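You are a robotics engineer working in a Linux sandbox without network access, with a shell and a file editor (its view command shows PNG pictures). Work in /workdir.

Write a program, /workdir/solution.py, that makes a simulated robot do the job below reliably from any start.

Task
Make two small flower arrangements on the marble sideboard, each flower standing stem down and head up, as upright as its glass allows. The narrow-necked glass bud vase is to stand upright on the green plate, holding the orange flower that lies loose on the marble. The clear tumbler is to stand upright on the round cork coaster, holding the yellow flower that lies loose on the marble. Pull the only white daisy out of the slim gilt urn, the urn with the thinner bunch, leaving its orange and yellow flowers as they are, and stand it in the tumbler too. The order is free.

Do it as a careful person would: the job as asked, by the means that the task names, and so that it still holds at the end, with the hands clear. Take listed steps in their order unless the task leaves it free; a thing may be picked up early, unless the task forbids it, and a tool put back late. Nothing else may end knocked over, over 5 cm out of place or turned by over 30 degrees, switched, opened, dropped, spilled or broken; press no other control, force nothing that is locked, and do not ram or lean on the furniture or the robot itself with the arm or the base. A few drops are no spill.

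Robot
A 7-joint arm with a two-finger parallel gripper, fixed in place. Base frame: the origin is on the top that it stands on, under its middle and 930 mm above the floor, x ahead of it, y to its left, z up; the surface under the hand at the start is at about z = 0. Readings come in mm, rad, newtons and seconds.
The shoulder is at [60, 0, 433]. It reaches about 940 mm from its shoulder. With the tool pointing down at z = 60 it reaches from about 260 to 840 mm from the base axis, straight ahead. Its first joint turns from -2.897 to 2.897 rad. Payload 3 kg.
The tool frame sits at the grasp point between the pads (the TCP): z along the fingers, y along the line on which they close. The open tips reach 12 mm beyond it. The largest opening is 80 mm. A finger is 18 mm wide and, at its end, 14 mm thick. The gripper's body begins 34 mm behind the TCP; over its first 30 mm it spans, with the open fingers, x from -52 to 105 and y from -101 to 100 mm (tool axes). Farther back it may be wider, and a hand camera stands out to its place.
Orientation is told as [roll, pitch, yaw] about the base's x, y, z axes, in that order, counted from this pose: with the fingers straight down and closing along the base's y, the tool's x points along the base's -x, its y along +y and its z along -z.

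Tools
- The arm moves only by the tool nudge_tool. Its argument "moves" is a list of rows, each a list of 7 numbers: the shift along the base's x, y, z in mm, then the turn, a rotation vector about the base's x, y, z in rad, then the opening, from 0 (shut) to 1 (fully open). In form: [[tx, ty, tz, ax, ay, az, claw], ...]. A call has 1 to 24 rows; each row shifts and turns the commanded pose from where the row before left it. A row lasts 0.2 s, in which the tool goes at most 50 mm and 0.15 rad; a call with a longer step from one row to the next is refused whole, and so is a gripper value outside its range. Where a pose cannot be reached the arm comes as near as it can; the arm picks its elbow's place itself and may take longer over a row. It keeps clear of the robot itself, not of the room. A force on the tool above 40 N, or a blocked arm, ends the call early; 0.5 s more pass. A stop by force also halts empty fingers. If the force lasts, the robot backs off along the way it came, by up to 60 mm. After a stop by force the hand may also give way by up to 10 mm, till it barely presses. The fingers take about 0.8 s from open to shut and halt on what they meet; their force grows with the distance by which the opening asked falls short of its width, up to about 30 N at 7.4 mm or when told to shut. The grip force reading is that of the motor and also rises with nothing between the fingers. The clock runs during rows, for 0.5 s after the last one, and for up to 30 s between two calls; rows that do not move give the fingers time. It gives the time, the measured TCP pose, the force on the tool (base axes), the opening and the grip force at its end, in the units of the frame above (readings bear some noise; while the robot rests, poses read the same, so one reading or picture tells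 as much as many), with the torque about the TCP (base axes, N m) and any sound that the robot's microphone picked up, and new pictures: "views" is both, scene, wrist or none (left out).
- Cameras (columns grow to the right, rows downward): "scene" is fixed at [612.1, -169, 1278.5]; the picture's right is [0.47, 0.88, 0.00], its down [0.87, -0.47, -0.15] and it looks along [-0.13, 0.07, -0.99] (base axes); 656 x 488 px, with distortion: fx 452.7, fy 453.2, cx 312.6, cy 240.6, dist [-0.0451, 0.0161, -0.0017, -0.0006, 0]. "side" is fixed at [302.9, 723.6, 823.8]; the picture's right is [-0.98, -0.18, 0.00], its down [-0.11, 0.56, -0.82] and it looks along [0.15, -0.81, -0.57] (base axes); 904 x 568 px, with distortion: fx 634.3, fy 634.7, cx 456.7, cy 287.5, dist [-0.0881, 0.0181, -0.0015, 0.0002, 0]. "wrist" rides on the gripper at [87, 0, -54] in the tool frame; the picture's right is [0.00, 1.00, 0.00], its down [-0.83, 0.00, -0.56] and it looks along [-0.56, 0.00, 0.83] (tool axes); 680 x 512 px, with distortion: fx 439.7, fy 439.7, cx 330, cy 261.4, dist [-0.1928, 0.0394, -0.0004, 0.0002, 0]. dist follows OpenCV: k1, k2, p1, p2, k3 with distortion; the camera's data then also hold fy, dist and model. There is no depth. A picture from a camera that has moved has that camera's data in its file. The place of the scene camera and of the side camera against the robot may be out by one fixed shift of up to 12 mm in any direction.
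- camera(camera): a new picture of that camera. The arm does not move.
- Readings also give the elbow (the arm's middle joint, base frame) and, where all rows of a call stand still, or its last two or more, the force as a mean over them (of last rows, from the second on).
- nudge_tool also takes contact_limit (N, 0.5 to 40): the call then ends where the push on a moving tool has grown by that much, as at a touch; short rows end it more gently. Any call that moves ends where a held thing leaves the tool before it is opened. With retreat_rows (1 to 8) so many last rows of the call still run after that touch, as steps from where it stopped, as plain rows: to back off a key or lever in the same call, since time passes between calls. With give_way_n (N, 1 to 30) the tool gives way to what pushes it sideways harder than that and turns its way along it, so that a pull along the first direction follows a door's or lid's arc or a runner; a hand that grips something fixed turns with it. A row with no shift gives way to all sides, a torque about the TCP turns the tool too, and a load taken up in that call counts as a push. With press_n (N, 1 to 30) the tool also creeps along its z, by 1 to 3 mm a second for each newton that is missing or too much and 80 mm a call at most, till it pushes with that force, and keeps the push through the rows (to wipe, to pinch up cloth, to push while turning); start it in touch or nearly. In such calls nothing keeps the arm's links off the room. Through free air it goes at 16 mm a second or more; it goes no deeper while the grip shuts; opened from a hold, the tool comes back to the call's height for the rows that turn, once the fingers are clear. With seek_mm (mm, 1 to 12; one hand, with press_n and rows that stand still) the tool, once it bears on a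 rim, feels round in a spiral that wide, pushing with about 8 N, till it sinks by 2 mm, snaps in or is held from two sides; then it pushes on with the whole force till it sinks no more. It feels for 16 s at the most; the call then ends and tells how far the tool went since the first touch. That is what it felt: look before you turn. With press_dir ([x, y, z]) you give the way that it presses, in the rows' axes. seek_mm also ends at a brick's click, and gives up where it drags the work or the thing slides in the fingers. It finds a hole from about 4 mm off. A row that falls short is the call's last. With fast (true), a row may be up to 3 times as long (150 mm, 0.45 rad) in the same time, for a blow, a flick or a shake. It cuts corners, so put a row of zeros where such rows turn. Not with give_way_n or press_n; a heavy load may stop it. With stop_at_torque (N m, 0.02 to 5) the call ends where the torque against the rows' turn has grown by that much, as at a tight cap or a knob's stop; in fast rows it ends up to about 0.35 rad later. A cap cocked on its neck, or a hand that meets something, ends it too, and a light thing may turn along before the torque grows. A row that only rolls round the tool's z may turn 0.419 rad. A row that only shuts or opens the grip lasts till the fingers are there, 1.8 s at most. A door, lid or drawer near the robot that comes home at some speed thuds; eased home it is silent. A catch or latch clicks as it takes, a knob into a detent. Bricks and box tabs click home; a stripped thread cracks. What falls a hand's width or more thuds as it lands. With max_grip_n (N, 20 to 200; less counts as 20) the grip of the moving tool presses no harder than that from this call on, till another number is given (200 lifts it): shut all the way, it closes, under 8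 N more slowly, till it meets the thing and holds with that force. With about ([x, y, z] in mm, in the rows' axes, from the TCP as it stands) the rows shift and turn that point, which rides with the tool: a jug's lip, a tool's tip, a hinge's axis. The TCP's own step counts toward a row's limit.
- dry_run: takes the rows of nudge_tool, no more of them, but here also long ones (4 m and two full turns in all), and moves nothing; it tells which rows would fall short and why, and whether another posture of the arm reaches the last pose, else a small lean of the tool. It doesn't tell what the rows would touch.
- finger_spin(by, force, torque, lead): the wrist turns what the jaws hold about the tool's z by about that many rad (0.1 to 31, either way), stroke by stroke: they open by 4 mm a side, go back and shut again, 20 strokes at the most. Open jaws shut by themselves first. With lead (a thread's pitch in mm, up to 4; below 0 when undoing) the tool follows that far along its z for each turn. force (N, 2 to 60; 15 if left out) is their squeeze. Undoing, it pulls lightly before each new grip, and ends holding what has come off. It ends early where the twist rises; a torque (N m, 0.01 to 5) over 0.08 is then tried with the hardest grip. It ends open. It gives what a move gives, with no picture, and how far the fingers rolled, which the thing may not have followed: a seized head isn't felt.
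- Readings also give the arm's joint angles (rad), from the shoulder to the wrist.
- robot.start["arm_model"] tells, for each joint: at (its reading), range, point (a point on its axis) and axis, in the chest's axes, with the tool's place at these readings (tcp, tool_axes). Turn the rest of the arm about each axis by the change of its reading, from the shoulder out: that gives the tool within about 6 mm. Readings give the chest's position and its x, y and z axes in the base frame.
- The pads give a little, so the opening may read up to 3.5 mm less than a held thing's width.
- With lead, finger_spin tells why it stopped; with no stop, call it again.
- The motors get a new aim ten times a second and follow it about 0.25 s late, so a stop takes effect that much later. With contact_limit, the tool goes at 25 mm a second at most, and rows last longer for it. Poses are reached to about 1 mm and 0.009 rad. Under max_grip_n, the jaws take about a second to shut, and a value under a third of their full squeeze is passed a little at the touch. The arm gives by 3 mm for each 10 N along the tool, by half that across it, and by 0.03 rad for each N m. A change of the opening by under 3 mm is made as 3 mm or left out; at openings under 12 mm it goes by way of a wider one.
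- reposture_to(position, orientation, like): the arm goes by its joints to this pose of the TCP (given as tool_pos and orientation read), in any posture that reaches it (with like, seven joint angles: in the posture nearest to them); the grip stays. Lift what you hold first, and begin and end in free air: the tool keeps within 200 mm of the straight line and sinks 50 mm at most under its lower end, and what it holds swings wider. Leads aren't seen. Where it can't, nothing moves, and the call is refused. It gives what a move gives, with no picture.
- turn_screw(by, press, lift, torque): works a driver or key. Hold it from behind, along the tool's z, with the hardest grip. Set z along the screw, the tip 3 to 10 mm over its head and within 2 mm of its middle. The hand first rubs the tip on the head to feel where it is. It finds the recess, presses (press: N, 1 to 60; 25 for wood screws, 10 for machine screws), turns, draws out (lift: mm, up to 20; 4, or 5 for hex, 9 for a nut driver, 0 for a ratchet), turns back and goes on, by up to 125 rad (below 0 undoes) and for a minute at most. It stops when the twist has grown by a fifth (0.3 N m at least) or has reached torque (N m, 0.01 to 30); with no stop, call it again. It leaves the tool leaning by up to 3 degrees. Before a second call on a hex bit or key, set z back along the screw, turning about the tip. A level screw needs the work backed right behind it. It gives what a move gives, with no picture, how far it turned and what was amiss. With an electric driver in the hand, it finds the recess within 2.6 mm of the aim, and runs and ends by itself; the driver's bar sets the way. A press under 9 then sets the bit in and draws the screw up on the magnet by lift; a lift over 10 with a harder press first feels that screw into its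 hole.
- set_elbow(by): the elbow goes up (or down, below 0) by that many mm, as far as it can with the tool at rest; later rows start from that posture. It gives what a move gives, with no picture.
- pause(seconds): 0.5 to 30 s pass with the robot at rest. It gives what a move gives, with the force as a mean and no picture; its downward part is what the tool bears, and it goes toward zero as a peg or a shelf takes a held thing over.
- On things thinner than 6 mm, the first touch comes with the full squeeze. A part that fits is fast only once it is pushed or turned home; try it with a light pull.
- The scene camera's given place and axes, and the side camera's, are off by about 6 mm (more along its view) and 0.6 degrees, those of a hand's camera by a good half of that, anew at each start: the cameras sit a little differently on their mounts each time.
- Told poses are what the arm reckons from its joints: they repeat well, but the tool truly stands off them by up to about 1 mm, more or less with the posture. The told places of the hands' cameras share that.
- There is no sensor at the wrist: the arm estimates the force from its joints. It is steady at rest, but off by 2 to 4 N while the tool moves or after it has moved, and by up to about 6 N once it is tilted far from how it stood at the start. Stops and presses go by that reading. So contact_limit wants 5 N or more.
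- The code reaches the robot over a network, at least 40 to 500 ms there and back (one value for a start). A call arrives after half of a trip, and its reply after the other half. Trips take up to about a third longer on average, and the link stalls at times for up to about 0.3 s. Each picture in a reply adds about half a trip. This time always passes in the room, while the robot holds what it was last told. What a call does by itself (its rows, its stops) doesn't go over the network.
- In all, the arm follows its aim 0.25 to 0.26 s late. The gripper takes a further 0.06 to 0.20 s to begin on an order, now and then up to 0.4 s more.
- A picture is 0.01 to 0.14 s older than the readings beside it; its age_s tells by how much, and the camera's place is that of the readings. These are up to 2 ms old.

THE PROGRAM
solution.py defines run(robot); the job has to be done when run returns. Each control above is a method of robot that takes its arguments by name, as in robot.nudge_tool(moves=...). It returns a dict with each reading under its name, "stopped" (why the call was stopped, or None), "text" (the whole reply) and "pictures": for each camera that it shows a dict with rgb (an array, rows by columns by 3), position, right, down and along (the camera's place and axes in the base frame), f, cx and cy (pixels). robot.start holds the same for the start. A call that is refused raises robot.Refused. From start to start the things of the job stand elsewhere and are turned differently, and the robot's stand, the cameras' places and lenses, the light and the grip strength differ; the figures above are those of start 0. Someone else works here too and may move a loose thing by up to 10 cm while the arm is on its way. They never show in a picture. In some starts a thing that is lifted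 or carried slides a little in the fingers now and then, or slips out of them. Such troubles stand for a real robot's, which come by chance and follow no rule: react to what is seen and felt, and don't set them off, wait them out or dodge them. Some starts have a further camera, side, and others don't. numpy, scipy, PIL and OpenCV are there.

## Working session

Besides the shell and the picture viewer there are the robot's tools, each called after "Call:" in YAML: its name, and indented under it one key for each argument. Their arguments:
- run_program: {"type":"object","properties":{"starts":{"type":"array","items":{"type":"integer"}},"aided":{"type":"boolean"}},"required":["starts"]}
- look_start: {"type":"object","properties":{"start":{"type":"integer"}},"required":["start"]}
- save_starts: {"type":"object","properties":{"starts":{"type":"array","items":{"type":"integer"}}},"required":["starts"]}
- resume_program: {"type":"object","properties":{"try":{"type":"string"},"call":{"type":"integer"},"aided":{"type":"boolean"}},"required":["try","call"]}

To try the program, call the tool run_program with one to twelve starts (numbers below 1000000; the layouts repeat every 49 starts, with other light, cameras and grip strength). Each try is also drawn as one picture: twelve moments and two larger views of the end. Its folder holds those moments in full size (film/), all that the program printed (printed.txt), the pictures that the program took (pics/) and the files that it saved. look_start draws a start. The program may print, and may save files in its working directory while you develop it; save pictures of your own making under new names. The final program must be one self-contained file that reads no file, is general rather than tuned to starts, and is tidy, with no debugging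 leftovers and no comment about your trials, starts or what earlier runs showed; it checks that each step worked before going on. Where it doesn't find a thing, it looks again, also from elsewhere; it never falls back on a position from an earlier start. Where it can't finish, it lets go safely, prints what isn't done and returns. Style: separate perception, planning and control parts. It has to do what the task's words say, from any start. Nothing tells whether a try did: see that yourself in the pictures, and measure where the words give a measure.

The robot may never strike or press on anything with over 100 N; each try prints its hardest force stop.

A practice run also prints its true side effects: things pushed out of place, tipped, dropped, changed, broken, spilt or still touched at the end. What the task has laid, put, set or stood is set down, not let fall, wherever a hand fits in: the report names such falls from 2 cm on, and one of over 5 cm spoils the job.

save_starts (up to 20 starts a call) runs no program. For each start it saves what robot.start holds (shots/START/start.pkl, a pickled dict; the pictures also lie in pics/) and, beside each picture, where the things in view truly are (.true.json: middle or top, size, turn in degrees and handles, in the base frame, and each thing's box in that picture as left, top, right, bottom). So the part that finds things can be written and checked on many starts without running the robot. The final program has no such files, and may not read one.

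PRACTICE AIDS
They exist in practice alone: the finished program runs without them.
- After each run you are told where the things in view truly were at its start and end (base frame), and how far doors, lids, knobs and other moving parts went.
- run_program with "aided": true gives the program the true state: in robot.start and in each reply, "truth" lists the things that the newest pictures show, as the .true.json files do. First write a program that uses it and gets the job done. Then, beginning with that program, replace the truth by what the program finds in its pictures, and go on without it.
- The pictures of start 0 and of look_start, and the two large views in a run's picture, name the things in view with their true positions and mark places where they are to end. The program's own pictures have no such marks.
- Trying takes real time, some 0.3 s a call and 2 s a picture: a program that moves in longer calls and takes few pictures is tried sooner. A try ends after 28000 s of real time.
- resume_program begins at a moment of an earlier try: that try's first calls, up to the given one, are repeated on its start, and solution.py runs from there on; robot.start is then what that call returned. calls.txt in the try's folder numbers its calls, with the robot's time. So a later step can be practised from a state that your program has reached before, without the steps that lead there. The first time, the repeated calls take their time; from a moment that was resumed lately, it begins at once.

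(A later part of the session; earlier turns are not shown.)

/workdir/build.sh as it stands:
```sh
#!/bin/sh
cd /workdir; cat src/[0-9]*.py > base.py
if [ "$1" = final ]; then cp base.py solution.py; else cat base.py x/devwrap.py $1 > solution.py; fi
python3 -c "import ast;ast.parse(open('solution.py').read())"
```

```bash
cd /workdir && ./build.sh && wc -l src/* solution.py && cat src/40_control*
```

```text
    19 src/00_head.py
   114 src/10_geometry.py
   188 src/15_things.py
   208 src/20_camera.py
   158 src/22_rounds.py
   165 src/24_flowers.py
    89 src/26_held.py
   153 src/28_observer.py
   112 src/30_arm.py
   173 src/32_room.py
   227 src/34_search.py
   319 src/36_moves.py
    93 src/40_control.py
   414 src/50_job.py
  2491 solution.py
  4923 total
# =============================================================================
# Control: the robot's calls
# =============================================================================

TOUCH_FORCE, BUMP_FORCE = 6.0, 9.0
EMPTY_OPENING = 0.5


class Setback(Exception):
    """A step did not go as planned."""


class Arm:
    """Moves the tool and keeps the newest readings."""

    def __init__(self, robot):
        self.robot = robot
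        self.reading = robot.start
        self.asked_opening = FULL_OPENING

    @property
    def pose(self):
        axes = Rotation.from_euler('xyz', self.reading['orientation']).as_matrix() @ TOOL_DOWN
        return make_pose(axes, self.reading['tool_pos'])

    @property
    def joints(self):
        return np.array(self.reading['joint angles'], float)

    @property
    def opening(self):
        return float(self.reading['opening'])

    @property
    def grips(self):
        return self.asked_opening == 0 and self.opening > EMPTY_OPENING

    def send(self, steps, views='none', **limits):
        """Runs steps (shift and turn) as rows, and tells why they stopped early, if they did."""
        rows = [[float(v) for v in step] + [self.asked_opening / FULL_OPENING] for step in steps]
        for first in range(0, len(rows), 24):
            self.reading = self.robot.nudge_tool(moves=rows[first:first + 24], views=views, **limits)
            if self.reading['stopped']:
                return self.reading['stopped']
        return None

    def glide(self, poses, step=25.0, contact=None):
        """Moves straight from pose to pose; with contact, a push of so many newtons ends the move."""
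        steps, before = [], self.pose
        for goal in poses:
            for pose in poses_between(before, goal, step, min(step / 250, 0.14)):
                steps.append([*(pose[:3, 3] - before[:3, 3]), *rotvec(pose[:3, :3] @ before[:3, :3].T)])
                before = pose
        return self.send(steps, **({} if contact is None else {'contact_limit': contact}))

    def move(self, poses, step=25.0, contact=None):
        """Like glide, where nothing should end the move early."""
        stop = self.glide(poses, step, contact)
        if stop:
            raise Setback(f'a move ended early ({stop})')

    def touch(self, pose, step=2.5):
        """Moves towards a pose, and tells whether something was met on the way."""
        return bool(self.glide([pose], step, TOUCH_FORCE))

    def set_opening(self, opening):
        if opening != self.asked_opening:
            self.asked_opening = opening
            self.send(np.zeros((3, 6)))

    def hop(self, joints):
        pose = tool_pose(joints)
        angles = Rotation.from_matrix(pose[:3, :3] @ TOOL_DOWN).as_euler('xyz')
        try:
            self.reading = self.robot.reposture_to(position=pose[:3, 3].tolist(), orientation=angles.tolist(),
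                                                   like=joints.tolist())
        except self.robot.Refused:
            return self.glide([tool_pose(q) for q in np.linspace(self.joints, joints, 7)[1:]], 40.0)
        return self.reading['stopped']

    def travel(self, way):
        """Follows a way by the joints; if something stops the arm, it goes back to where it last was free."""
        for joints in short_hops(way):
            before = self.joints
            if stop := self.hop(joints):
                self.hop(before)
                raise Setback(f'a move ended early ({stop})')

    def picture(self, camera):
        self.send(np.zeros((1, 6)), views=camera)
        return self.reading['pictures'][camera]
```

```bash
cd /workdir && cat src/50_job* src/00_head* src/15_things*
```

```text
# =============================================================================
# The job: going places and looking
# =============================================================================

# Tilts of the line of sight, each with its cost.
FROM_ABOVE = ((0.0, 0.0), (0.3, 0.2), (0.6, 1.0))
STEEPLY = ((0.3, 0.0), (0.55, 0.3), (0.8, 1.0))
ASLANT = ((0.8, 0.0), (0.6, 0.5), (1.0, 0.5))
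SPARE_LOOKS = 2


def required(plan, what):
    if plan is None:
        raise Setback(f'no way was found to {what}')
    return plan


class Looker:
    """Takes the arm along free ways, and to where its camera sees what has to be measured."""

    def __init__(self, robot):
        self.arm, self.observer = Arm(robot), Observer()
        self.layout = self.observer.layout
        self.load = NO_LOAD     # balls that cover what is in the hand
        self.flower = None      # a flower in the hand, in the tool frame
        self.inspected = set()  # the glasses that were seen closely since the hand last took or left anything
        self.rough_marble = find_marble([self.view('scene')]) or Marble(heading(np.pi / 2), 0.0)

    @property
    def marble(self):
        return self.layout.marble or self.rough_marble

    @property
    def hand(self):
        return Hand(max(self.arm.asked_opening, 5.0), self.load)

    @property
    def knows_room(self):
        return len(self.layout.urns) == 2

    @property
    def room(self):
        return room_of(self.layout) if self.knows_room else blind_room(self.marble)

    def begin(self, manoeuvre, what):
        """Takes the arm to the posture in which a manoeuvre begins."""
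        goal = required(manoeuvre, what).joints
        over = self.layout.marble if self.layout.held else None
        self.arm.travel(required(find_way(self.arm.joints, goal, self.room, self.hand, over), what))
        return manoeuvre

    def view(self, camera='wrist'):
        view = View(self.arm.picture(camera), self.observer.mount if camera == 'wrist' else None)
        in_hand = self.flower.moved(self.arm.pose).outline() if self.flower else []
        return view.without(robot_outline(self.arm.joints, self.arm.opening) + in_hand)

    def look(self, target, distance, tilts, ignore=(), unlike=()):
        raised = SIGHT_PAST_BLOOM if self.layout.held else SIGHT_PAST_FINGERS
        options = look_options(self.layout, target, distance, self.hand, tilts, ignore, unlike, raised)
        self.begin(cheapest(options, self.arm.joints), 'a place to look from')
        return self.view()

    def go_to_lookout(self, aside):
        pose = lookout_pose(bearing(self.marble.along) + aside)
        self.begin(cheapest([Manoeuvre([Leg(pose, self.room, self.hand)])], self.arm.joints), 'a lookout')

    def surveys(self):
        """Sets of pictures of the whole marble: from the lookouts, then from nearer and from other sides."""
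        if not self.knows_room:
            pose = self.arm.pose
            self.arm.move([make_pose(pose[:3, :3], heading(bearing(pose[:3, 3])) * 330 + UP * 680)], 40.0)
        views = []
        for lookouts in ((-0.7, 0.0), (0.45, -0.35)):
            if not views or not self.knows_room:
                for aside in lookouts:
                    self.go_to_lookout(aside)
                    views += [self.view()] if views else [self.view(), self.view('scene')]
                yield views
        for tilts in (STEEPLY, ASLANT) if self.knows_room else ():
            marble = self.marble
            for ahead in (250.0, 500.0, 750.0):
                target, views = marble.along * ahead + marble.outward * (marble.front - 0.45 * MARBLE_DEPTH), []
                for _ in range(2):
                    views.append(self.look(target + UP * 60, 480.0, tilts, unlike=views))
                yield views

    def search(self, _):
        """Looks for all that is missing."""
        for views in self.surveys():
            self.observer.survey(views)
            if not self.observer.missing:
                return
        raise Setback('not found: ' + ', '.join(thing.name for thing in self.observer.missing))

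    def locate(self, thing, looks, rise=0.0, distance=250.0, tilts=STEEPLY):
        """Measures a round thing in so many close looks, with more from elsewhere if it doesn't show or has moved."""
        layout, views, good = self.layout, [], []
        while len(good) < looks:
            if len(views) >= looks + SPARE_LOOKS:
                self.observer.forget(thing, *layout.kinds_in(thing))
                raise Setback(f'the {thing.name} is not where it was')
            place, contents = layout.places[thing], layout.kinds_in(thing)
            views.append(self.look(place + UP * (thing.height + rise), distance, tilts, [thing, SWAY, *contents], views))
            if self.observer.spot(thing, views[-1], SHIFTED):
                shift = at_height(layout.places[thing] - place, 0)
                good = (good if norm(shift) < CLOSE_BY else []) + views[-1:]
                layout.flowers.update({kind: layout.flowers[kind].moved(shifted(np.eye(4), shift)) for kind in contents})
        return good

    def study(self, kind, holder, views, looks):
        """Measures a flower in at least so many pictures, with more from elsewhere; gives none if it doesn't show."""
        views = list(views)
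        while len(views) < looks or not self.observer.measure_flower(kind, views, holder):
            if len(views) >= looks + SPARE_LOOKS:
                self.observer.forget(kind, *[SLIM_URN] * (holder is SLIM_URN))
                return []
            flower = self.layout.flowers[kind]
            if holder is SLIM_URN:
                views.append(self.look(flower.head, 230.0, ASLANT if views else STEEPLY, [kind, holder], views))
            elif holder:
                views.append(self.look(flower.at(150), 330.0, ASLANT, [kind, holder, SWAY], views))
            else:
                views.append(self.look(flower.at(125), 330.0, FROM_ABOVE, [kind], views))
        return views

    def inspect(self, glass):
        """Measures a glass, its support and the flowers in it from two sides."""
        layout = self.layout
        kinds = [kind for kind in (DAISY, YELLOW, ORANGE) if kind in layout.kinds_in(glass)]
        views = self.locate(glass, 2, 150.0 - glass.height, 380.0, ASLANT) if kinds else self.locate(glass, 2)
        support = SUPPORT[glass]
        if layout.is_done(glass) and not any([self.observer.spot(support, view) for view in views]):
            self.locate(support, 1)
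        try:
            lost = [kind.name for kind in kinds if not self.study(kind, glass, views, 2)]
        finally:
            self.observer.forget(*[SWAY] * (glass is TUMBLER))
        if lost:
            raise Setback(f'not seen in the {glass.name}: ' + ', '.join(lost))
        self.inspected.add(glass)


# =============================================================================
# The job: taking and leaving things
# =============================================================================

LEAST_HEAD_MATCH = 0.07
HOVER = 4.0             # the height of a stem's tip over a glass's floor while it is moved sideways
TOUCH_RANGE = 7.0       # how much higher or lower than planned a thing may come to rest


class Handler(Looker):
    """Picks up and sets down glasses and flowers, and checks each stage."""

    def __init__(self, robot):
        super().__init__(robot)
        self.way_out = []       # poses that lead the hand out of where it is
        self.foot = self.origin = self.riders = None    # of a held glass: its foot in the tool frame, its last place, its flowers
        self.tracker = None

    def take(self, thing, load):
        self.arm.set_opening(0.0)
        self.inspected.clear()
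        if not self.arm.grips:
            raise Setback(f'the fingers missed the {thing.name}')
        self.layout.held, self.load = thing, load
        self.observer.forget(*self.layout.kinds_in(thing), thing)

    def let_go(self, opening):
        self.arm.set_opening(opening)
        self.layout.held, self.load, self.flower = None, NO_LOAD, None

    def back_out(self):
        """After a setback: opens the hand if nothing is in it, and leaves the way it came."""
        if self.arm.asked_opening == 0 and not (self.layout.held and self.arm.grips):
            self.let_go(APPROACH_OPENING.get(self.layout.held, STEM_OPENING))
        self.arm.glide(self.way_out, 8.0, BUMP_FORCE)
        self.way_out = []

    def pick_glass(self, glass):
        arm, layout, support = self.arm, self.layout, SUPPORT[glass]
        arm.set_opening(APPROACH_OPENING[glass])
        self.locate(support, 1, tilts=FROM_ABOVE, distance=330.0)
        if layout.kinds_in(glass):
            self.inspect(glass)
        else:
            self.locate(glass, 2 if glass is VASE else 1)
        if layout.is_done(glass):
            return
        planned = layout.places[glass]
        plan = plan_glass_pick(layout, glass, layout.places[support] + UP * support.floor, arm.joints)
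        poses = self.begin(plan, f'take the {glass.name}').poses
        self.way_out = poses[:1]
        for pose in poses[1:3]:
            if not self.observer.spot(glass, self.view(), SHIFTED) or level_gap(layout.places[glass], planned) > 12:
                raise Setback(f'the {glass.name} has moved')
            self.way_out.insert(0, arm.pose)
            arm.move([shifted(pose, layout.places[glass] - planned)], 6.0, BUMP_FORCE)
        self.origin, self.foot = layout.places[glass], to_local(arm.pose, layout.places[glass])
        self.riders = [layout.flowers[kind].in_frame(arm.pose) for kind in layout.kinds_in(glass)]
        self.take(glass, glass_load(layout, glass, arm.pose))
        self.way_out = []
        arm.move([shifted(arm.pose, UP * 20)], 8.0)

    def carry_glass(self, glass, goal):
        arm = self.arm
        carries = glass_carries(self.layout, glass, self.load, arm.pose, to_base(arm.pose, self.foot), goal)
        arm.move(required(cheapest(carries, arm.joints, stay=True), f'carry the {glass.name}').poses[1:-3], 20.0)
        if not arm.grips:
            raise Setback(f'the {glass.name} has slipped')

    def lower_glass(self, glass):
        """Sets the held glass down where it is, and leaves it."""
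        arm, layout = self.arm, self.layout
        foot = to_base(arm.pose, self.foot)
        place = at_height(foot, layout.surface(foot))
        if not arm.touch(shifted(arm.pose, place - foot - UP * 2 * TOUCH_RANGE)):
            raise Setback(f'the {glass.name} met nothing to stand on')
        self.let_go(APPROACH_OPENING[glass])
        layout.places[glass] = place
        layout.flowers.update({rider.kind: rider.moved(arm.pose) for rider in self.riders})
        far, near = glass_approach(glass, arm.pose)
        self.way_out = [far]
        arm.move([near, far], 10.0)
        self.way_out = []
        self.observer.spot(glass, self.view())

    def place_glass(self, glass):
        support = SUPPORT[glass]
        self.carry_glass(glass, self.layout.places[support] + UP * support.floor)
        view = self.view()
        if not self.observer.lies_still(support, view):
            if not self.observer.spot(support, view, SHIFTED):
                self.observer.forget(support)
            if not self.layout.knows(support) or level_gap(self.layout.places[support], to_base(self.arm.pose, self.foot)) > 6:
                raise Setback(f'the {support.name} has moved')
        self.lower_glass(glass)

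    def put_glass_back(self, glass):
        self.carry_glass(glass, self.origin)
        self.lower_glass(glass)

    def pick_flower(self, kind):
        arm, layout = self.arm, self.layout
        arm.set_opening(STEM_OPENING)
        holder = layout.holder_of(layout.flowers[kind])
        views = self.study(kind, holder, [], 1 if holder is None and kind is not DAISY else 2)
        if not views:
            raise Setback(f'the {kind.name} is not where it was')
        if layout.is_done(kind):
            return
        planned = layout.flowers[kind]
        poses = self.begin(plan_flower_pick(layout, planned, arm.joints), f'take the {kind.name}').poses
        views.append(self.view())
        if not self.observer.shows_flower(planned, views[-1]) or not self.observer.measure_flower(kind, views, holder):
            raise Setback(f'the {kind.name} has moved')
        flower = layout.flowers[kind]
        poses = realigned(poses, planned, flower)
        self.way_out = poses[:1]
        arm.move(poses[:2], 5.0, BUMP_FORCE)
        if holder in SUPPORT:
            self.observer.disturb(holder)
        self.take(kind, flower_load(flower.in_frame(arm.pose)))
        view = self.view()
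        self.flower = pinched(flower.in_frame(arm.pose))
        self.tracker = HeadTracker(view, arm.pose, self.flower)
        self.way_out = poses[2:]
        arm.move(poses[2:3], 6.0)
        self.way_out = poses[3:]
        arm.move(poses[3:], 15.0)
        self.way_out = []

    def follow_flower(self):
        """Measures anew how the held flower sits between the fingers."""
        flower, match = self.tracker.follow(self.view())
        if match < LEAST_HEAD_MATCH or not self.arm.grips:
            raise Setback(f'the {self.layout.held.name} has slipped')
        self.flower, self.load = flower, flower_load(flower)

    def steer(self, stance, stage, shift=0.0):
        """Takes the held flower to a stage of its insertion, and again if it slid on the way or came short."""
        for _ in range(4):
            goal = shifted(insertion(self.layout, self.flower, stance).poses[stage], shift)
            stem = self.flower.at([0.0, self.flower.kind.hold])
            if np.abs(to_base(goal, stem) - to_base(self.arm.pose, stem)).max() < 1.8:
                break
            self.arm.move([goal], 4.0, BUMP_FORCE)
            self.follow_flower()
        return goal

    def approach_glass(self, kind):
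        """Brings the held flower above its glass, and tells how it is to stand there."""
        layout, glass = self.layout, GLASS_FOR[kind]
        self.follow_flower()
        self.locate(glass, 1, distance=340.0 if layout.kinds_in(glass) else 290.0)
        self.follow_flower()
        stance = self.begin(plan_insertion(layout, self.flower, self.arm.joints), f'the {glass.name}').note
        self.follow_flower()
        self.steer(stance, 0)
        return stance

    def seat_flower(self, kind, stance):
        """Lowers the held flower into its glass, eases it against the wall, and stands its tip on the floor."""
        arm, short = self.arm, stance.out * (BEYOND_WALL + 4.0)
        self.observer.disturb(GLASS_FOR[kind])
        self.way_out = [arm.pose]
        self.steer(stance, 1)
        self.way_out.insert(0, arm.pose)
        arm.move([shifted(self.steer(stance, 2, UP * HOVER - short), short)], 1.0, BUMP_FORCE)
        if not arm.touch(shifted(arm.pose, -UP * (HOVER + 2 * TOUCH_RANGE)), 1.0):
            raise Setback(f'the {kind.name} met no floor')
        self.follow_flower()

    def insert_flower(self, kind):
        self.seat_flower(kind, self.approach_glass(kind))
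        self.leave_flower(kind)

    def leave_flower(self, kind):
        """Lets go of a flower in its glass, and takes the hand away."""
        arm, layout = self.arm, self.layout
        layout.flowers[kind] = self.flower.moved(arm.pose)
        self.let_go(FULL_OPENING)
        self.way_out = []
        retreat = cheapest(retreats(layout, kind, arm.pose), arm.joints, stay=True)
        if GLASS_FOR[kind] is TUMBLER:
            layout.places[SWAY] = layout.places[TUMBLER]
        arm.move(retreat.poses[1:] if retreat else [shifted(arm.pose, -arm.pose[:3, 2] * 60)], 12.0)

    def lay_flower_down(self, kind):
        arm = self.arm
        poses = self.begin(cheapest(lay_downs(self.layout, self.flower), arm.joints), f'lay the {kind.name} down').poses
        self.way_out = poses[2:]
        arm.touch(shifted(poses[1], -UP * 3))
        self.layout.flowers[kind] = self.flower.moved(arm.pose)
        self.let_go(STEM_OPENING)
        self.back_out()

    def lower_flower(self, kind):
        """The last resort: lets go of a flower once it has met whatever is below it."""
        above = self.arm.pose
        self.arm.touch(make_pose(above[:3, :3], at_height(above[:3, 3], RESTING_HEAD)))
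        self.let_go(STEM_OPENING)
        self.arm.glide([above], 10.0, BUMP_FORCE)


# =============================================================================
# The job: choosing the next step
# =============================================================================

MOST_STEPS = 80
MOST_PICKS = {DAISY: 6, YELLOW: 9, ORANGE: 6}


class Job(Handler):
    """Does whatever the layout still lacks, step by step, till all is seen to be in place."""

    def __init__(self, robot):
        super().__init__(robot)
        self.tries, self.tries_with_grip = Counter(), Counter()

    def wanted_steps(self):
        """The steps that would help now, the most pressing first: a method, its thing, and how often it may be tried."""
        layout, held, missing = self.layout, self.layout.held, self.observer.missing
        if held in SUPPORT:
            steps = [(self.place_glass, held, 3)] * layout.knows(SUPPORT[held])
            return steps + [(self.put_glass_back, held, 1), (self.lower_glass, held, 2)]
        if held:
            step = (self.insert_flower, held, 3) if layout.knows(GLASS_FOR[held]) else (self.search, frozenset(missing), 1)
            return [step, (self.lay_flower_down, held, 2), (self.lower_flower, held, 1)]
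        steps = [(self.inspect, TUMBLER, 2)] * (layout.knows(SWAY) and layout.knows(TUMBLER))
        steps += [(self.search, frozenset(missing), 2)] * bool(missing)
        if not self.knows_room:
            return steps
        for glass, support in SUPPORT.items():
            if layout.knows(glass) and layout.knows(support) and not layout.is_done(glass):
                steps.append((self.pick_glass, glass, 5))
        for kind, glass in GLASS_FOR.items():
            if layout.knows(kind) and layout.knows(glass) and not layout.is_done(kind):
                steps.append((self.pick_flower, kind, MOST_PICKS[kind]) if glass in self.inspected else (self.inspect, glass, 2))
        return steps + [(self.inspect, glass, 2) for glass in SUPPORT if layout.knows(glass) and glass not in self.inspected]

    def next_step(self):
        tries = self.tries + self.tries_with_grip
        return next(((method, thing) for method, thing, most in self.wanted_steps() if tries[method, thing] < most), None)

    def attempt(self, method, thing):
        """Runs a step. Looks that succeed aren't counted, and each new grip has its own tries."""
        tries = self.tries_with_grip if self.layout.held else self.tries
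        tries[method, thing] += 1
        try:
            method(thing)
            if method in (self.inspect, self.search):
                del tries[method, thing]
        except Setback as setback:
            print(f'Setback: {setback}.')
            self.back_out()
        if not self.layout.held:
            self.tries_with_grip.clear()

    def run(self):
        for count in range(2 * MOST_STEPS):
            step = self.next_step()
            if step is None or (count >= MOST_STEPS and not self.layout.held):
                break
            self.attempt(*step)
        self.let_go(FULL_OPENING)
        self.attempt(self.go_to_lookout, 0.0)
        undone = [f'the {thing.name} does not stand upright {"on" if thing in SUPPORT else "in"} the {goal.name}'
                  for thing, goal in {**SUPPORT, **GLASS_FOR}.items() if not self.layout.is_done(thing)]
        print('Not done: ' + '; '.join(undone) + '.' if undone else 'Both arrangements are made.')


def run(robot):
    Job(robot).run()
"""Makes two small flower arrangements on a marble sideboard.

The parts, in order: geometry, the things and their sizes, perception (pictures
to places), planning (places to motions), control (motions to robot calls) and
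the job itself, which looks, acts and checks step by step.
"""

import copy
import heapq
from collections import Counter
from dataclasses import dataclass, field, replace
from functools import cached_property

import cv2
import numpy as np
from scipy import ndimage, optimize
from scipy.spatial.transform import Rotation


# =============================================================================
# The things and their sizes
# =============================================================================

@dataclass(frozen=True)
class Round:
    """A round thing, known in pictures by the circle of its upper edge."""
    name: str
    radius: float
    height: float
    floor: float    # height of the face that it carries things on
    rings: tuple    # its outline, as rings: inner, outer, low, high, rounding

    @property
    def depth(self):
        return self.height - self.floor


@dataclass(frozen=True)
class Urn:
    name: str
    looks: tuple    # where petals are, and are not: inner, outer, height, weight
    rings: tuple


@dataclass(frozen=True)
class Kind:
    """A kind of flower. Lengths run along the stem from its tip."""
    name: str
    length: float   # to the middle of the head
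    knee: float     # to the bend in the stem
    bend: float
    hold: float     # to where the fingers take it

    def points(self, distance):
        """Points of the stem, in the flower's frame."""
        upper = np.maximum(np.asarray(distance, float) - self.knee, 0)
        return np.stack([upper * np.sin(self.bend), 0 * upper, distance - upper * (1 - np.cos(self.bend))], axis=-1)

    def ring(self, distance, radius, count):
        """Points round the upper stem, in the flower's frame."""
        return self.points(distance) + circle_points(np.zeros(3), radius, count) @ turn([0, 1, 0], self.bend).T


VASE = Round('bud vase', 11.0, 149.7, 12.0, ((0, 15, 0, 68, 20), (0, 0, 60, 138, 14)))
TUMBLER = Round('tumbler', 38.8, 91.2, 12.0, ((0, 38, 0, 90, 3),))
PLATE = Round('green plate', 99.2, 19.5, 6.0, ((0, 96, 0, 4, 3), (75, 97, 0, 17, 3)))
COASTER = Round('cork coaster', 50.3, 3.0, 6.0, ((0, 48, 0, 4, 2),))
SWAY = Round('room that a flower may fall into', 0.0, 0.0, 0.0, ((0, 150, 130, 240, 45),))
SUPPORT = {VASE: PLATE, TUMBLER: COASTER}
OFF_CENTRE = {PLATE: 16.0, COASTER: 13.0}   # how far from its middle a glass may stand
TUMBLER_TAPER, RIM_WIDTH = 0.06, 4.5

SLIM_URN = Urn('slim urn', ((100, 128, 360, 1.0), (72, 92, 235, 0.8), (142, 165, 350, -0.8), (0, 55, 250, -1.0)),
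               ((0, 72, 0, 100, 5), (0, 70, 120, 240, 30), (0, 108, 290, 300, 36), (116, 116, 330, 366, 31)))
FULL_URN = Urn('full urn', ((120, 155, 340, 1.0), (0, 45, 5, 0.7), (190, 220, 340, -0.9), (75, 105, 0, -0.4)),
               ((0, 72, 0, 100, 5), (0, 80, 130, 240, 35), (0, 0, 330, 330, 182)))
HOLDER_FLOOR, HOLDER_TOP, BUNCH_TOP = 184.0, 236.0, 397.0
HOLDER_PLAY = 0.016     # the lean of a stem in its hole of the urn's holder

ORANGE = Kind('orange flower', 222.0, 120.0, 0.0, 172.0)
YELLOW = Kind('yellow flower', 222.0, 120.0, 0.0, 172.0)
DAISY = Kind('white daisy', 262.0, 120.0, 0.218, 208.0)
GLASS_FOR = {DAISY: TUMBLER, YELLOW: TUMBLER, ORANGE: VASE}
MOST_LEAN = 0.3         # of a flower that counts as upright
STEM_RADIUS, HEAD_RADIUS = 2.5, 33.0
LEAF_DEPTH = 30.0       # the leaves begin this far below the middle of a head
DISC_RISE, DISC_RADIUS = 4.0, 8.5       # the daisy's yellow disc, above the middle of its head
RESTING_HEAD = 22.5     # the middle of a lying flower's head above the marble
MARBLE_DEPTH, WORK_LENGTH = 692.0, 1000.0
MIRROR_FRAME = 62.0     # how far the mirror's frame stands out from the wall
SCONCE_AT = (-690.0, 110.0)     # along the wall from the slim urn, and out from the wall
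SCONCE_RING = (0, 290, 590, 1100, 20)


@dataclass
class Flower:
    """A flower's frame has its origin at the tip, z up the stem and x the way that the stem bends."""
    kind: Kind
    frame: np.ndarray

    @classmethod
    def pointing(cls, kind, tip, axis, bend_way):
        return cls(kind, make_pose(tool_axes(axis, np.cross(axis, bend_way)), tip))

    @property
    def tip(self):
        return self.frame[:3, 3]

    @property
    def axis(self):
        return self.frame[:3, 2]

    @property
    def upper_axis(self):
        return self.axis * np.cos(self.kind.bend) + self.frame[:3, 0] * np.sin(self.kind.bend)

    @property
    def head(self):
        return self.at(self.kind.length)

    def at(self, distance):
        return to_base(self.frame, self.kind.points(distance))

    def moved(self, pose):
        return Flower(self.kind, pose @ self.frame)

    def in_frame(self, pose):
        return self.moved(np.linalg.inv(pose))

    def outline(self):
        """Convex bodies that cover the head and the stem."""
        kind = self.kind
        head = [kind.ring(kind.length + rise, radius, 16) for rise, radius in ((10, 20), (2, 36), (-LEAF_DEPTH, 18))]
        stem = [kind.ring(distance, 3 * STEM_RADIUS, 6) for distance in (0, kind.knee, kind.hold)]
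        return [to_base(self.frame, np.vstack(rings)) for rings in (head, stem)]


@dataclass
class Marble:
    """The sideboard's top: a strip between the wall and the front edge."""
    outward: np.ndarray
    front: float

    @property
    def back(self):
        return self.front - MARBLE_DEPTH

    @property
    def along(self):
        """The way along the wall that lies ahead of the robot."""
        across = np.cross(UP, self.outward)
        return across * np.sign(across[0])

    def holds(self, points, margin=0.0):
        depth = np.asarray(points) @ self.outward
        return (depth > self.back + margin) & (depth < self.front - margin)


@dataclass
class Layout:
    """Where things are believed to be. A place is the middle of a thing's foot."""
    marble: Marble = None
    urns: dict = field(default_factory=dict)
    places: dict = field(default_factory=dict)
    flowers: dict = field(default_factory=dict)
    held: object = None     # the glass, or the kind of flower, that is in the hand

    def surface(self, points):
        """The height of the marble, the coaster or the plate under some points."""
        heights = np.zeros(np.shape(points)[:-1])
        for support in SUPPORT.values():
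            if support in self.places:
                out = np.linalg.norm((points - self.places[support])[..., :2], axis=-1) / support.radius
                heights = np.where(out < 1, np.interp(out, [0.65, 1], [support.floor, support.height]), heights)
        return heights

    def floor_of(self, holder):
        """The middle and the radius of the floor on which stems stand in a glass or urn."""
        if holder is SLIM_URN:
            return self.urns[holder] + UP * HOLDER_FLOOR, 45.0
        return self.places[holder] + UP * holder.floor, 31.0 if holder is TUMBLER else 24.0

    def holder_of(self, flower):
        """The glass or urn that a flower stands in, if any."""
        if flower.axis[2] > 0.5:
            for glass in SUPPORT:
                if glass in self.places and level_gap(flower.tip, self.places[glass]) < 36 and flower.tip[2] < glass.height:
                    return glass
            if flower.tip[2] > HOLDER_FLOOR - 10 and level_gap(flower.tip, self.urns[SLIM_URN]) < 60:
                return SLIM_URN
        return None

    def kinds_in(self, glass):
        return [kind for kind, flower in self.flowers.items() if self.holder_of(flower) is glass]

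    def knows(self, thing):
        return thing in self.urns or thing in self.places or thing in self.flowers

    def is_done(self, thing):
        """Whether a glass stands on its support, or a flower upright in its glass."""
        if thing in SUPPORT:
            support = SUPPORT[thing]
            return (self.knows(thing) and self.knows(support)
                    and level_gap(self.places[thing], self.places[support]) < OFF_CENTRE[support])
        return thing in self.kinds_in(GLASS_FOR[thing]) and angle_between(self.flowers[thing].axis, UP) < MOST_LEAN
```

```bash
cd /workdir && cat src/36_moves*
```

```text
# =============================================================================
# Planning: where to look from
# =============================================================================

CAMERA_AT, CAMERA_ALONG = np.array([86.7, 0.0, -53.7]), unit([-0.562, 0.0, 0.827])
AROUND = np.radians(np.arange(0, 360, 15))
SIGHT_PAST_FINGERS, SIGHT_PAST_BLOOM = 0.12, 0.39    # how far above the picture's middle to aim


def camera_pose(eye, along, right, raised=SIGHT_PAST_FINGERS):
    """The tool pose that puts the wrist camera at a point, sighting along a direction."""
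    sideways = np.array([0.0, 1.0, 0.0])
    axes = tool_axes(along, right) @ tool_axes(turn(sideways, raised) @ CAMERA_ALONG, sideways).T
    return make_pose(axes, eye - axes @ CAMERA_AT)


def lookout_pose(azimuth):
    """A pose high and close to the robot's own axis, from which it sees as far as it can reach."""
    return camera_pose(heading(azimuth) * 280 + UP * 800, leaning(azimuth, 0.42), heading(azimuth), 0.15)


def look_options(layout, target, distance, hand, tilts, ignore=(), unlike=(), raised=SIGHT_PAST_FINGERS):
    """Poses from which the wrist camera sees a target with bare marble behind it.

    Sights like those of some earlier views are avoided; things to ignore may be in the way of the sight.
    """
    room, sight_room = room_of(layout), room_of(layout, [*ignore, PLATE, COASTER])
    options = []
    for tilt, tilt_cost in tilts:
        for azimuth in AROUND[::2] if tilt else AROUND[:1]:
            along = leaning(azimuth, tilt)
            eye, ground = target - along * distance, target + along * target[2] / np.cos(tilt)
            if eye @ layout.marble.along < 60:
                continue
            line = np.linspace(eye, ground, 30)
            gap = min(sight_room.distance(line).min(), stand_distance(line).min() + 20)
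            cost = tilt_cost + 3 * np.clip(1 - gap / 60, 0, 2) ** 2 + 3 * (not layout.marble.holds(ground, 30))
            cost += sum(8 * max(1 - angle_between(along, target - view.eye) / 0.7, 0) for view in unlike)
            for roll in AROUND[::3]:
                right = turn(along, roll) @ heading(azimuth + np.pi / 2)
                pose = camera_pose(eye, along, right, raised)
                same_roll = sum(0.5 * (1 + right @ view.pose[:3, 0]) for view in unlike[-2:])
                options.append(Manoeuvre([Leg(pose, room, hand)], cost + same_roll + 0.3 * (1 + pose[2, 2])))
    return options


# =============================================================================
# Planning: moving a glass
# =============================================================================

APPROACH_OPENING = {VASE: 64.0, TUMBLER: 36.0}
SPINS = np.radians([0, 25, -25, 50, -50, 80, -80, 110, -110, 145, -145])


def glass_grips(glass, foot):
    """Tool poses, with costs, that hold the vase by its neck or the tumbler by its wall.

    The hand tilts so that its camera keeps looking down on the rim.
    """
    for azimuth in AROUND:
        for tilt in np.radians([0, 15, 25, 35, 45, 55] + [68, 80] * (glass is VASE)):
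            axes = tool_axes(leaning(azimuth, tilt), heading(azimuth - np.pi / 2))
            cost = 1.2 * (tilt - 0.2) ** 2
            if glass is VASE:
                yield make_pose(axes, foot + UP * (glass.height - 20) - axes[:, 2] * PAD_MIDDLE), cost
                continue
            for outward in (axes[:, 1], -axes[:, 1]):
                on_wall = turn(np.cross(UP, outward), TUMBLER_TAPER) @ axes
                wall = foot + outward * (glass.radius - 1.6) + UP * (glass.height - 11)
                yield make_pose(on_wall, wall - on_wall[:, 2] * PAD_MIDDLE), cost


def glass_approach(glass, grip):
    """The two poses by which the open hand comes to a grip, and leaves it."""
    if glass is VASE:
        return shifted(grip, -grip[:3, 2] * 50 + UP * 20), shifted(grip, -grip[:3, 2] * 25)
    return shifted(grip, -grip[:3, 2] * 30 + UP * 40), shifted(grip, UP * 30)


def glass_picks(layout, glass, goal):
    """Legs: before the glass, just before it, at it, lifted."""
    foot, room = layout.places[glass], room_of(layout, [glass])
    whole_room, free_room = room_of(layout), room_of(layout, [glass, *layout.kinds_in(glass)])
    open_hand = Hand(APPROACH_OPENING[glass])
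    options = []
    for grip, cost in glass_grips(glass, foot):
        far, near = glass_approach(glass, grip)
        full_hand = Hand(20.0, glass_load(layout, glass, grip), near_top=True)
        at_goal = min(0.15 * spin ** 2 + stretch_cost(greatest_bend(carried(grip, foot, goal, spin))) for spin in SPINS)
        legs = [Leg(far, whole_room, open_hand), Leg(near, room, open_hand), Leg(grip, room, open_hand),
                Leg(shifted(grip, UP * 20), free_room, full_hand)]
        options.append(Manoeuvre(legs, cost + at_goal / 2))
    return options


def carried(pose, foot, place, spin):
    """The tool's pose once the foot of the glass that it holds is at a place, spun about the upright."""
    return shifted(turned_about(pose, about_z(spin), foot), place - foot)


def glass_carries(layout, glass, load, pose, foot, goal):
    """Ways to carry a held glass upright to a goal, no higher than need be.

    The last four legs: over the goal, set down, and two by which the open hand leaves.
    """
    carrying, setting, leaving = Hand(20.0, load, near_top=True), Hand(20.0), Hand(APPROACH_OPENING[glass])
    aloft = [glass, *layout.kinds_in(glass)]
    room, low_room = room_of(layout, aloft), room_of(layout, [*aloft, PLATE, COASTER])
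    across = unit(np.cross(goal - foot, UP))
    options = []
    for spin in SPINS:
        down = carried(pose, foot, goal, spin)
        far, near = glass_approach(glass, down)
        ending = [Leg(down, room, setting), Leg(near, room, leaving), Leg(far, room, leaving)]
        if not np.isfinite(least_cost(Manoeuvre(ending))):
            continue
        for height in (40.0, 80.0, 125.0, 185.0):
            for detour in (0, 70, -70, 140, -140):
                start, end = at_height(foot, height), at_height(goal, height)
                middle = (start + end) / 2 + across * detour
                route = [start, (start + middle) / 2, middle, (middle + end) / 2, end]
                legs = [Leg(carried(pose, foot, place, spin * k / 4), low_room, carrying) for k, place in enumerate(route)]
                cost = 0.15 * spin ** 2 + (height - 40) / 25 + abs(detour) / 150 + 5 * (not layout.marble.holds(middle, 60))
                options.append(Manoeuvre([Leg(pose, low_room, setting)] + legs + ending, cost))
    return options


def plan_glass_pick(layout, glass, goal, now):
    """The pick from which a glass can best be carried to a goal."""
    def carry(pick):
        grip, lifted = pick.poses[2:]
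        foot = layout.places[glass] + lifted[:3, 3] - grip[:3, 3]
        carries = glass_carries(layout, glass, glass_load(layout, glass, grip), lifted, foot, goal)
        return cheapest(carries, pick.last_joints, stay=True)
    return best_with_sequel(ranked(glass_picks(layout, glass, goal), now, 16), carry)


# =============================================================================
# Planning: moving a flower
# =============================================================================

STEM_OPENING = 32.0
OPEN_TIPS = np.array([(x, side * (STEM_OPENING / 2 + 14), 12.0) for x in (-9, 9) for side in (-1, 1)])
DAISY_HOLD_IN_URN = 218.0

# A flower stays up in the tumbler only if it is let go resting on the rim, with its weight nearly over its tip.
# So the stem is eased a little beyond the wall: the glass slides along, and no gap is left.
STEM_AT_RIM, BEYOND_WALL = 35.0, 3.0
STANDING_LEAN = {YELLOW: 0.05, DAISY: 0.165}    # the daisy's bend is turned inward
SPLAY = {YELLOW: 0.12, DAISY: 0.0, ORANGE: 0.0}     # extra lean on the way down, to pass the daisy's head
AS_PICKED = Flower.pointing(YELLOW, [-YELLOW.hold, 0, PAD_MIDDLE], np.array([1.0, 0, 0]), UP)


@dataclass
class Stance:
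    """A flower as it is to stand, and the way from its glass's axis to the wall that it rests on."""
    flower: Flower
    out: np.ndarray
    cost: float = 0.0


def stem_grip(flower, distance, axes):
    return make_pose(axes, flower.at(distance) - axes[:, 2] * PAD_MIDDLE)


def stem_picks(layout, flower):
    """Picks of a flower that lies, or leans in a glass, with the camera on the side of its head.

    Legs: before the stem, at it, and two by which the flower comes free of the marble or the glass.
    """
    glass, stem = layout.holder_of(flower), flower.upper_axis
    room, hand = room_of(layout, [flower.kind]), Hand(STEM_OPENING, near_top=glass is None)
    square = tool_axes(-np.cross(stem, np.cross(UP, stem)), np.cross(stem, UP))
    rolls = np.radians([0, 12, -12, 24, -24]) if glass is None else wrap(AROUND)
    options = []
    for pitch in np.radians([0, 10, -10, 20]):
        for roll in rolls:
            for nearer in (0.0, 10.0):
                axes = turn(stem, roll) @ turn(square[:, 1], -pitch) @ square
                grip = stem_grip(flower, flower.kind.hold - nearer, axes)
                tips = to_base(grip, OPEN_TIPS)
                raised = max((layout.surface(tips) + 2.0 - tips[:, 2]).max(), 0.0)
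                if raised > 5.0:
                    continue
                grip = shifted(grip, -axes[:, 2] * raised)
                full = Hand(5.0, flower_load(flower.in_frame(grip), flower.kind.knee * bool(glass)), near_top=True)
                loose = shifted(grip, flower.axis * 22 + UP * 6 if glass else UP * 35)
                free = shifted(loose, UP * (glass.depth if glass else 35))
                legs = [Leg(shifted(grip, -axes[:, 2] * 70), room, hand), Leg(grip, room, hand),
                        Leg(loose, room, hand), Leg(free, room, full)]
                cost = 12 * pitch ** 2 + (8 if glass is None else 1) * roll ** 2 + nearer / 10 + raised / 3
                options.append(Manoeuvre(legs, cost))
    return options


def urn_picks(layout, daisy):
    """Picks of the daisy's stem from over the middle of the bunch, with the camera on top.

    Legs: before the stem, at it, drawn out of the holder, above the bunch.
    """
    room, hand = room_of(layout, [DAISY]), Hand(STEM_OPENING)
    options = []
    for aside in np.radians([0, 8, -8, 16, -16, 25, -25]):
        azimuth = bearing(daisy.frame[:3, 0]) + aside
        for pitch in np.radians([30, 34, 38, 42]):
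            along = leaning(azimuth, np.pi / 2 - pitch)
            grip = stem_grip(daisy, DAISY_HOLD_IN_URN, tool_axes(along, np.cross(along, daisy.upper_axis)))
            lifts = [HOLDER_TOP - HOLDER_FLOOR + 15, BUNCH_TOP - HOLDER_FLOOR + 25]
            poses = [shifted(grip, -heading(azimuth) * 35 + UP * 14), grip] + [shifted(grip, UP * lift) for lift in lifts]
            options.append(Manoeuvre([Leg(pose, room, hand) for pose in poses], 3 * aside ** 2 + 6 * (pitch - np.radians(30))))
    return options


def plan_flower_pick(layout, flower, now):
    picks = urn_picks if layout.holder_of(flower) is SLIM_URN else stem_picks
    return cheapest(picks(layout, flower), now)


def realigned(poses, old, new):
    """Poses that were planned round one estimate of a flower, moved to another."""
    hold = old.at(old.kind.hold)
    motion = shifted(turned_about(np.eye(4), turn_between(old.upper_axis, new.upper_axis), hold), new.at(new.kind.hold) - hold)
    return [motion @ pose for pose in poses]


def pinched(held):
    """A flower in the tool frame, once the closing pads have turned and pushed its stem into their plane."""
    stem = held.upper_axis
    between = held.head + stem * ((UP * PAD_MIDDLE - held.head) @ stem)
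    motion = turned_about(np.eye(4), turn_between(stem, stem * [1, 0, 1]), between)
    return held.moved(shifted(motion, -between * [0, 1, 0]))


def crowding(flower, other):
    """How unwelcome it is that two flowers in a glass are so near each other."""
    low = np.linspace(0, 100, 11)
    stems = np.linalg.norm(flower.at(low)[:, None] - other.at(low), axis=-1).min()
    return 8 * max(1 - stems / 35, 0) ** 2 + 3 * (max(85 - level_gap(flower.head, other.head), 0) / 20) ** 2


def stances(layout, held):
    """The ways in which a held flower may stand in its glass, best with the pads at right angles to the wall."""
    kind, glass = held.kind, GLASS_FOR[held.kind]
    floor = layout.places[glass] + UP * glass.floor
    if glass is VASE:
        return [Stance(Flower.pointing(kind, floor, UP, heading(azimuth)), np.zeros(3)) for azimuth in AROUND]
    others = [layout.flowers[other] for other in layout.kinds_in(glass)]
    fingers = 0.0 if kind.bend else bearing(held.frame[2, :2])
    found = []
    for azimuth in AROUND:
        out = heading(azimuth)
        axis = -leaning(azimuth + np.pi, STANDING_LEAN[kind])
        tip = floor + out * (STEM_AT_RIM + BEYOND_WALL - glass.depth * np.tan(STANDING_LEAN[kind]))
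        for spin in [np.pi] if kind.bend else AROUND[::3]:
            flower = Flower.pointing(kind, tip, axis, heading(azimuth + spin - fingers))
            found.append(Stance(flower, out, sum(crowding(flower, other) for other in others) + 1.5 * np.sin(spin) ** 2))
    return found


def insertion(layout, held, stance, rooms=None):
    """Legs: the tip above the glass, low in it, and at its place."""
    kind, glass, flower, out = held.kind, GLASS_FOR[held.kind], stance.flower, stance.out
    room, open_room = rooms or insertion_rooms(layout, kind)
    down = flower.frame @ np.linalg.inv(held.frame)
    low = shifted(turned_about(down, turn(np.cross(UP, out), SPLAY[kind]), flower.at(glass.depth)), UP * 14 - out * 10)
    full, upper = Hand(5.0, flower_load(held), True), Hand(5.0, flower_load(held, kind.hold))
    legs = [Leg(shifted(low, UP * (glass.depth + 10)), open_room, full), Leg(low, open_room, full), Leg(down, room, upper)]
    return Manoeuvre(legs, stance.cost, stance)


def insertion_rooms(layout, kind):
    return room_of(layout, [kind]), room_of(layout, [kind, GLASS_FOR[kind], PLATE, COASTER])


def retreats(layout, kind, pose):
    """Ways for the wide open hand to leave a flower: back and down, out from under a head that might sink after it."""
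    room, hand, options = room_of(layout, [kind]), Hand(), []
    back = bearing(-pose[:3, 2])
    for sink in (45.0, 25.0, 0.0) if GLASS_FOR[kind] is TUMBLER else (0.0,):
        clear = shifted(pose, heading(back) * 75 - UP * sink)
        for aside in (0.0, 0.35, -0.35, 0.7, -0.7):
            for length in (140.0, 100.0, 60.0, 10.0):
                away = shifted(clear, heading(back + aside) * length)
                legs = [Leg(stop, room, hand) for stop in (pose, clear, away, shifted(away, UP * (130 + sink)))]
                risk = (45 - sink) / 30 + (140 - length) / 50 if GLASS_FOR[kind] is TUMBLER else abs(60 - length) / 100
                options.append(Manoeuvre(legs, 2 * aside ** 2 + risk))
    return options


def plan_insertion(layout, held, now):
    """The best way to stand a held flower in its glass and to get away; the daisy leaves room for the yellow flower."""
    def sequel(option):
        retreat = cheapest(retreats(layout, held.kind, option.poses[-1]), option.last_joints, stay=True)
        if retreat and held.kind is DAISY and not layout.is_done(YELLOW):
            after = replace(layout, flowers={DAISY: option.note.flower})
            second = plan_insertion(after, AS_PICKED, option.joints)
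            retreat.cost += second.cost / 2 if second else 20.0
        return retreat
    rooms = insertion_rooms(layout, held.kind)
    options = [insertion(layout, held, stance, rooms) for stance in stances(layout, held)]
    return best_with_sequel(ranked(options, now, 10), sequel, 0.3)


def lay_downs(layout, held):
    """Ways to lay a held flower on the bare marble. Legs: above its place, at it, the open hand risen."""
    room, full = room_of(layout), Hand(5.0, flower_load(held), near_top=True)
    in_tool, span = tool_axes(held.head - held.tip, np.array([0, 1.0, 0])), norm(held.head - held.tip)
    options = []
    for tip in Chart.over(layout.marble, 90.0).points.reshape(-1, 3) + UP * STEM_RADIUS:
        for azimuth in AROUND[::3]:
            chord = heading(azimuth) * span + UP * (RESTING_HEAD - STEM_RADIUS)
            if layout.marble.holds([tip, tip + chord], 90).all():
                axes = tool_axes(chord, heading(azimuth - np.pi / 2)) @ in_tool.T
                down = make_pose(axes, tip - axes @ held.tip)
                above = shifted(down, UP * 70)
                options.append(Manoeuvre([Leg(above, room, full), Leg(down, room, full), Leg(above, room, Hand(STEM_OPENING))]))
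    return options
```

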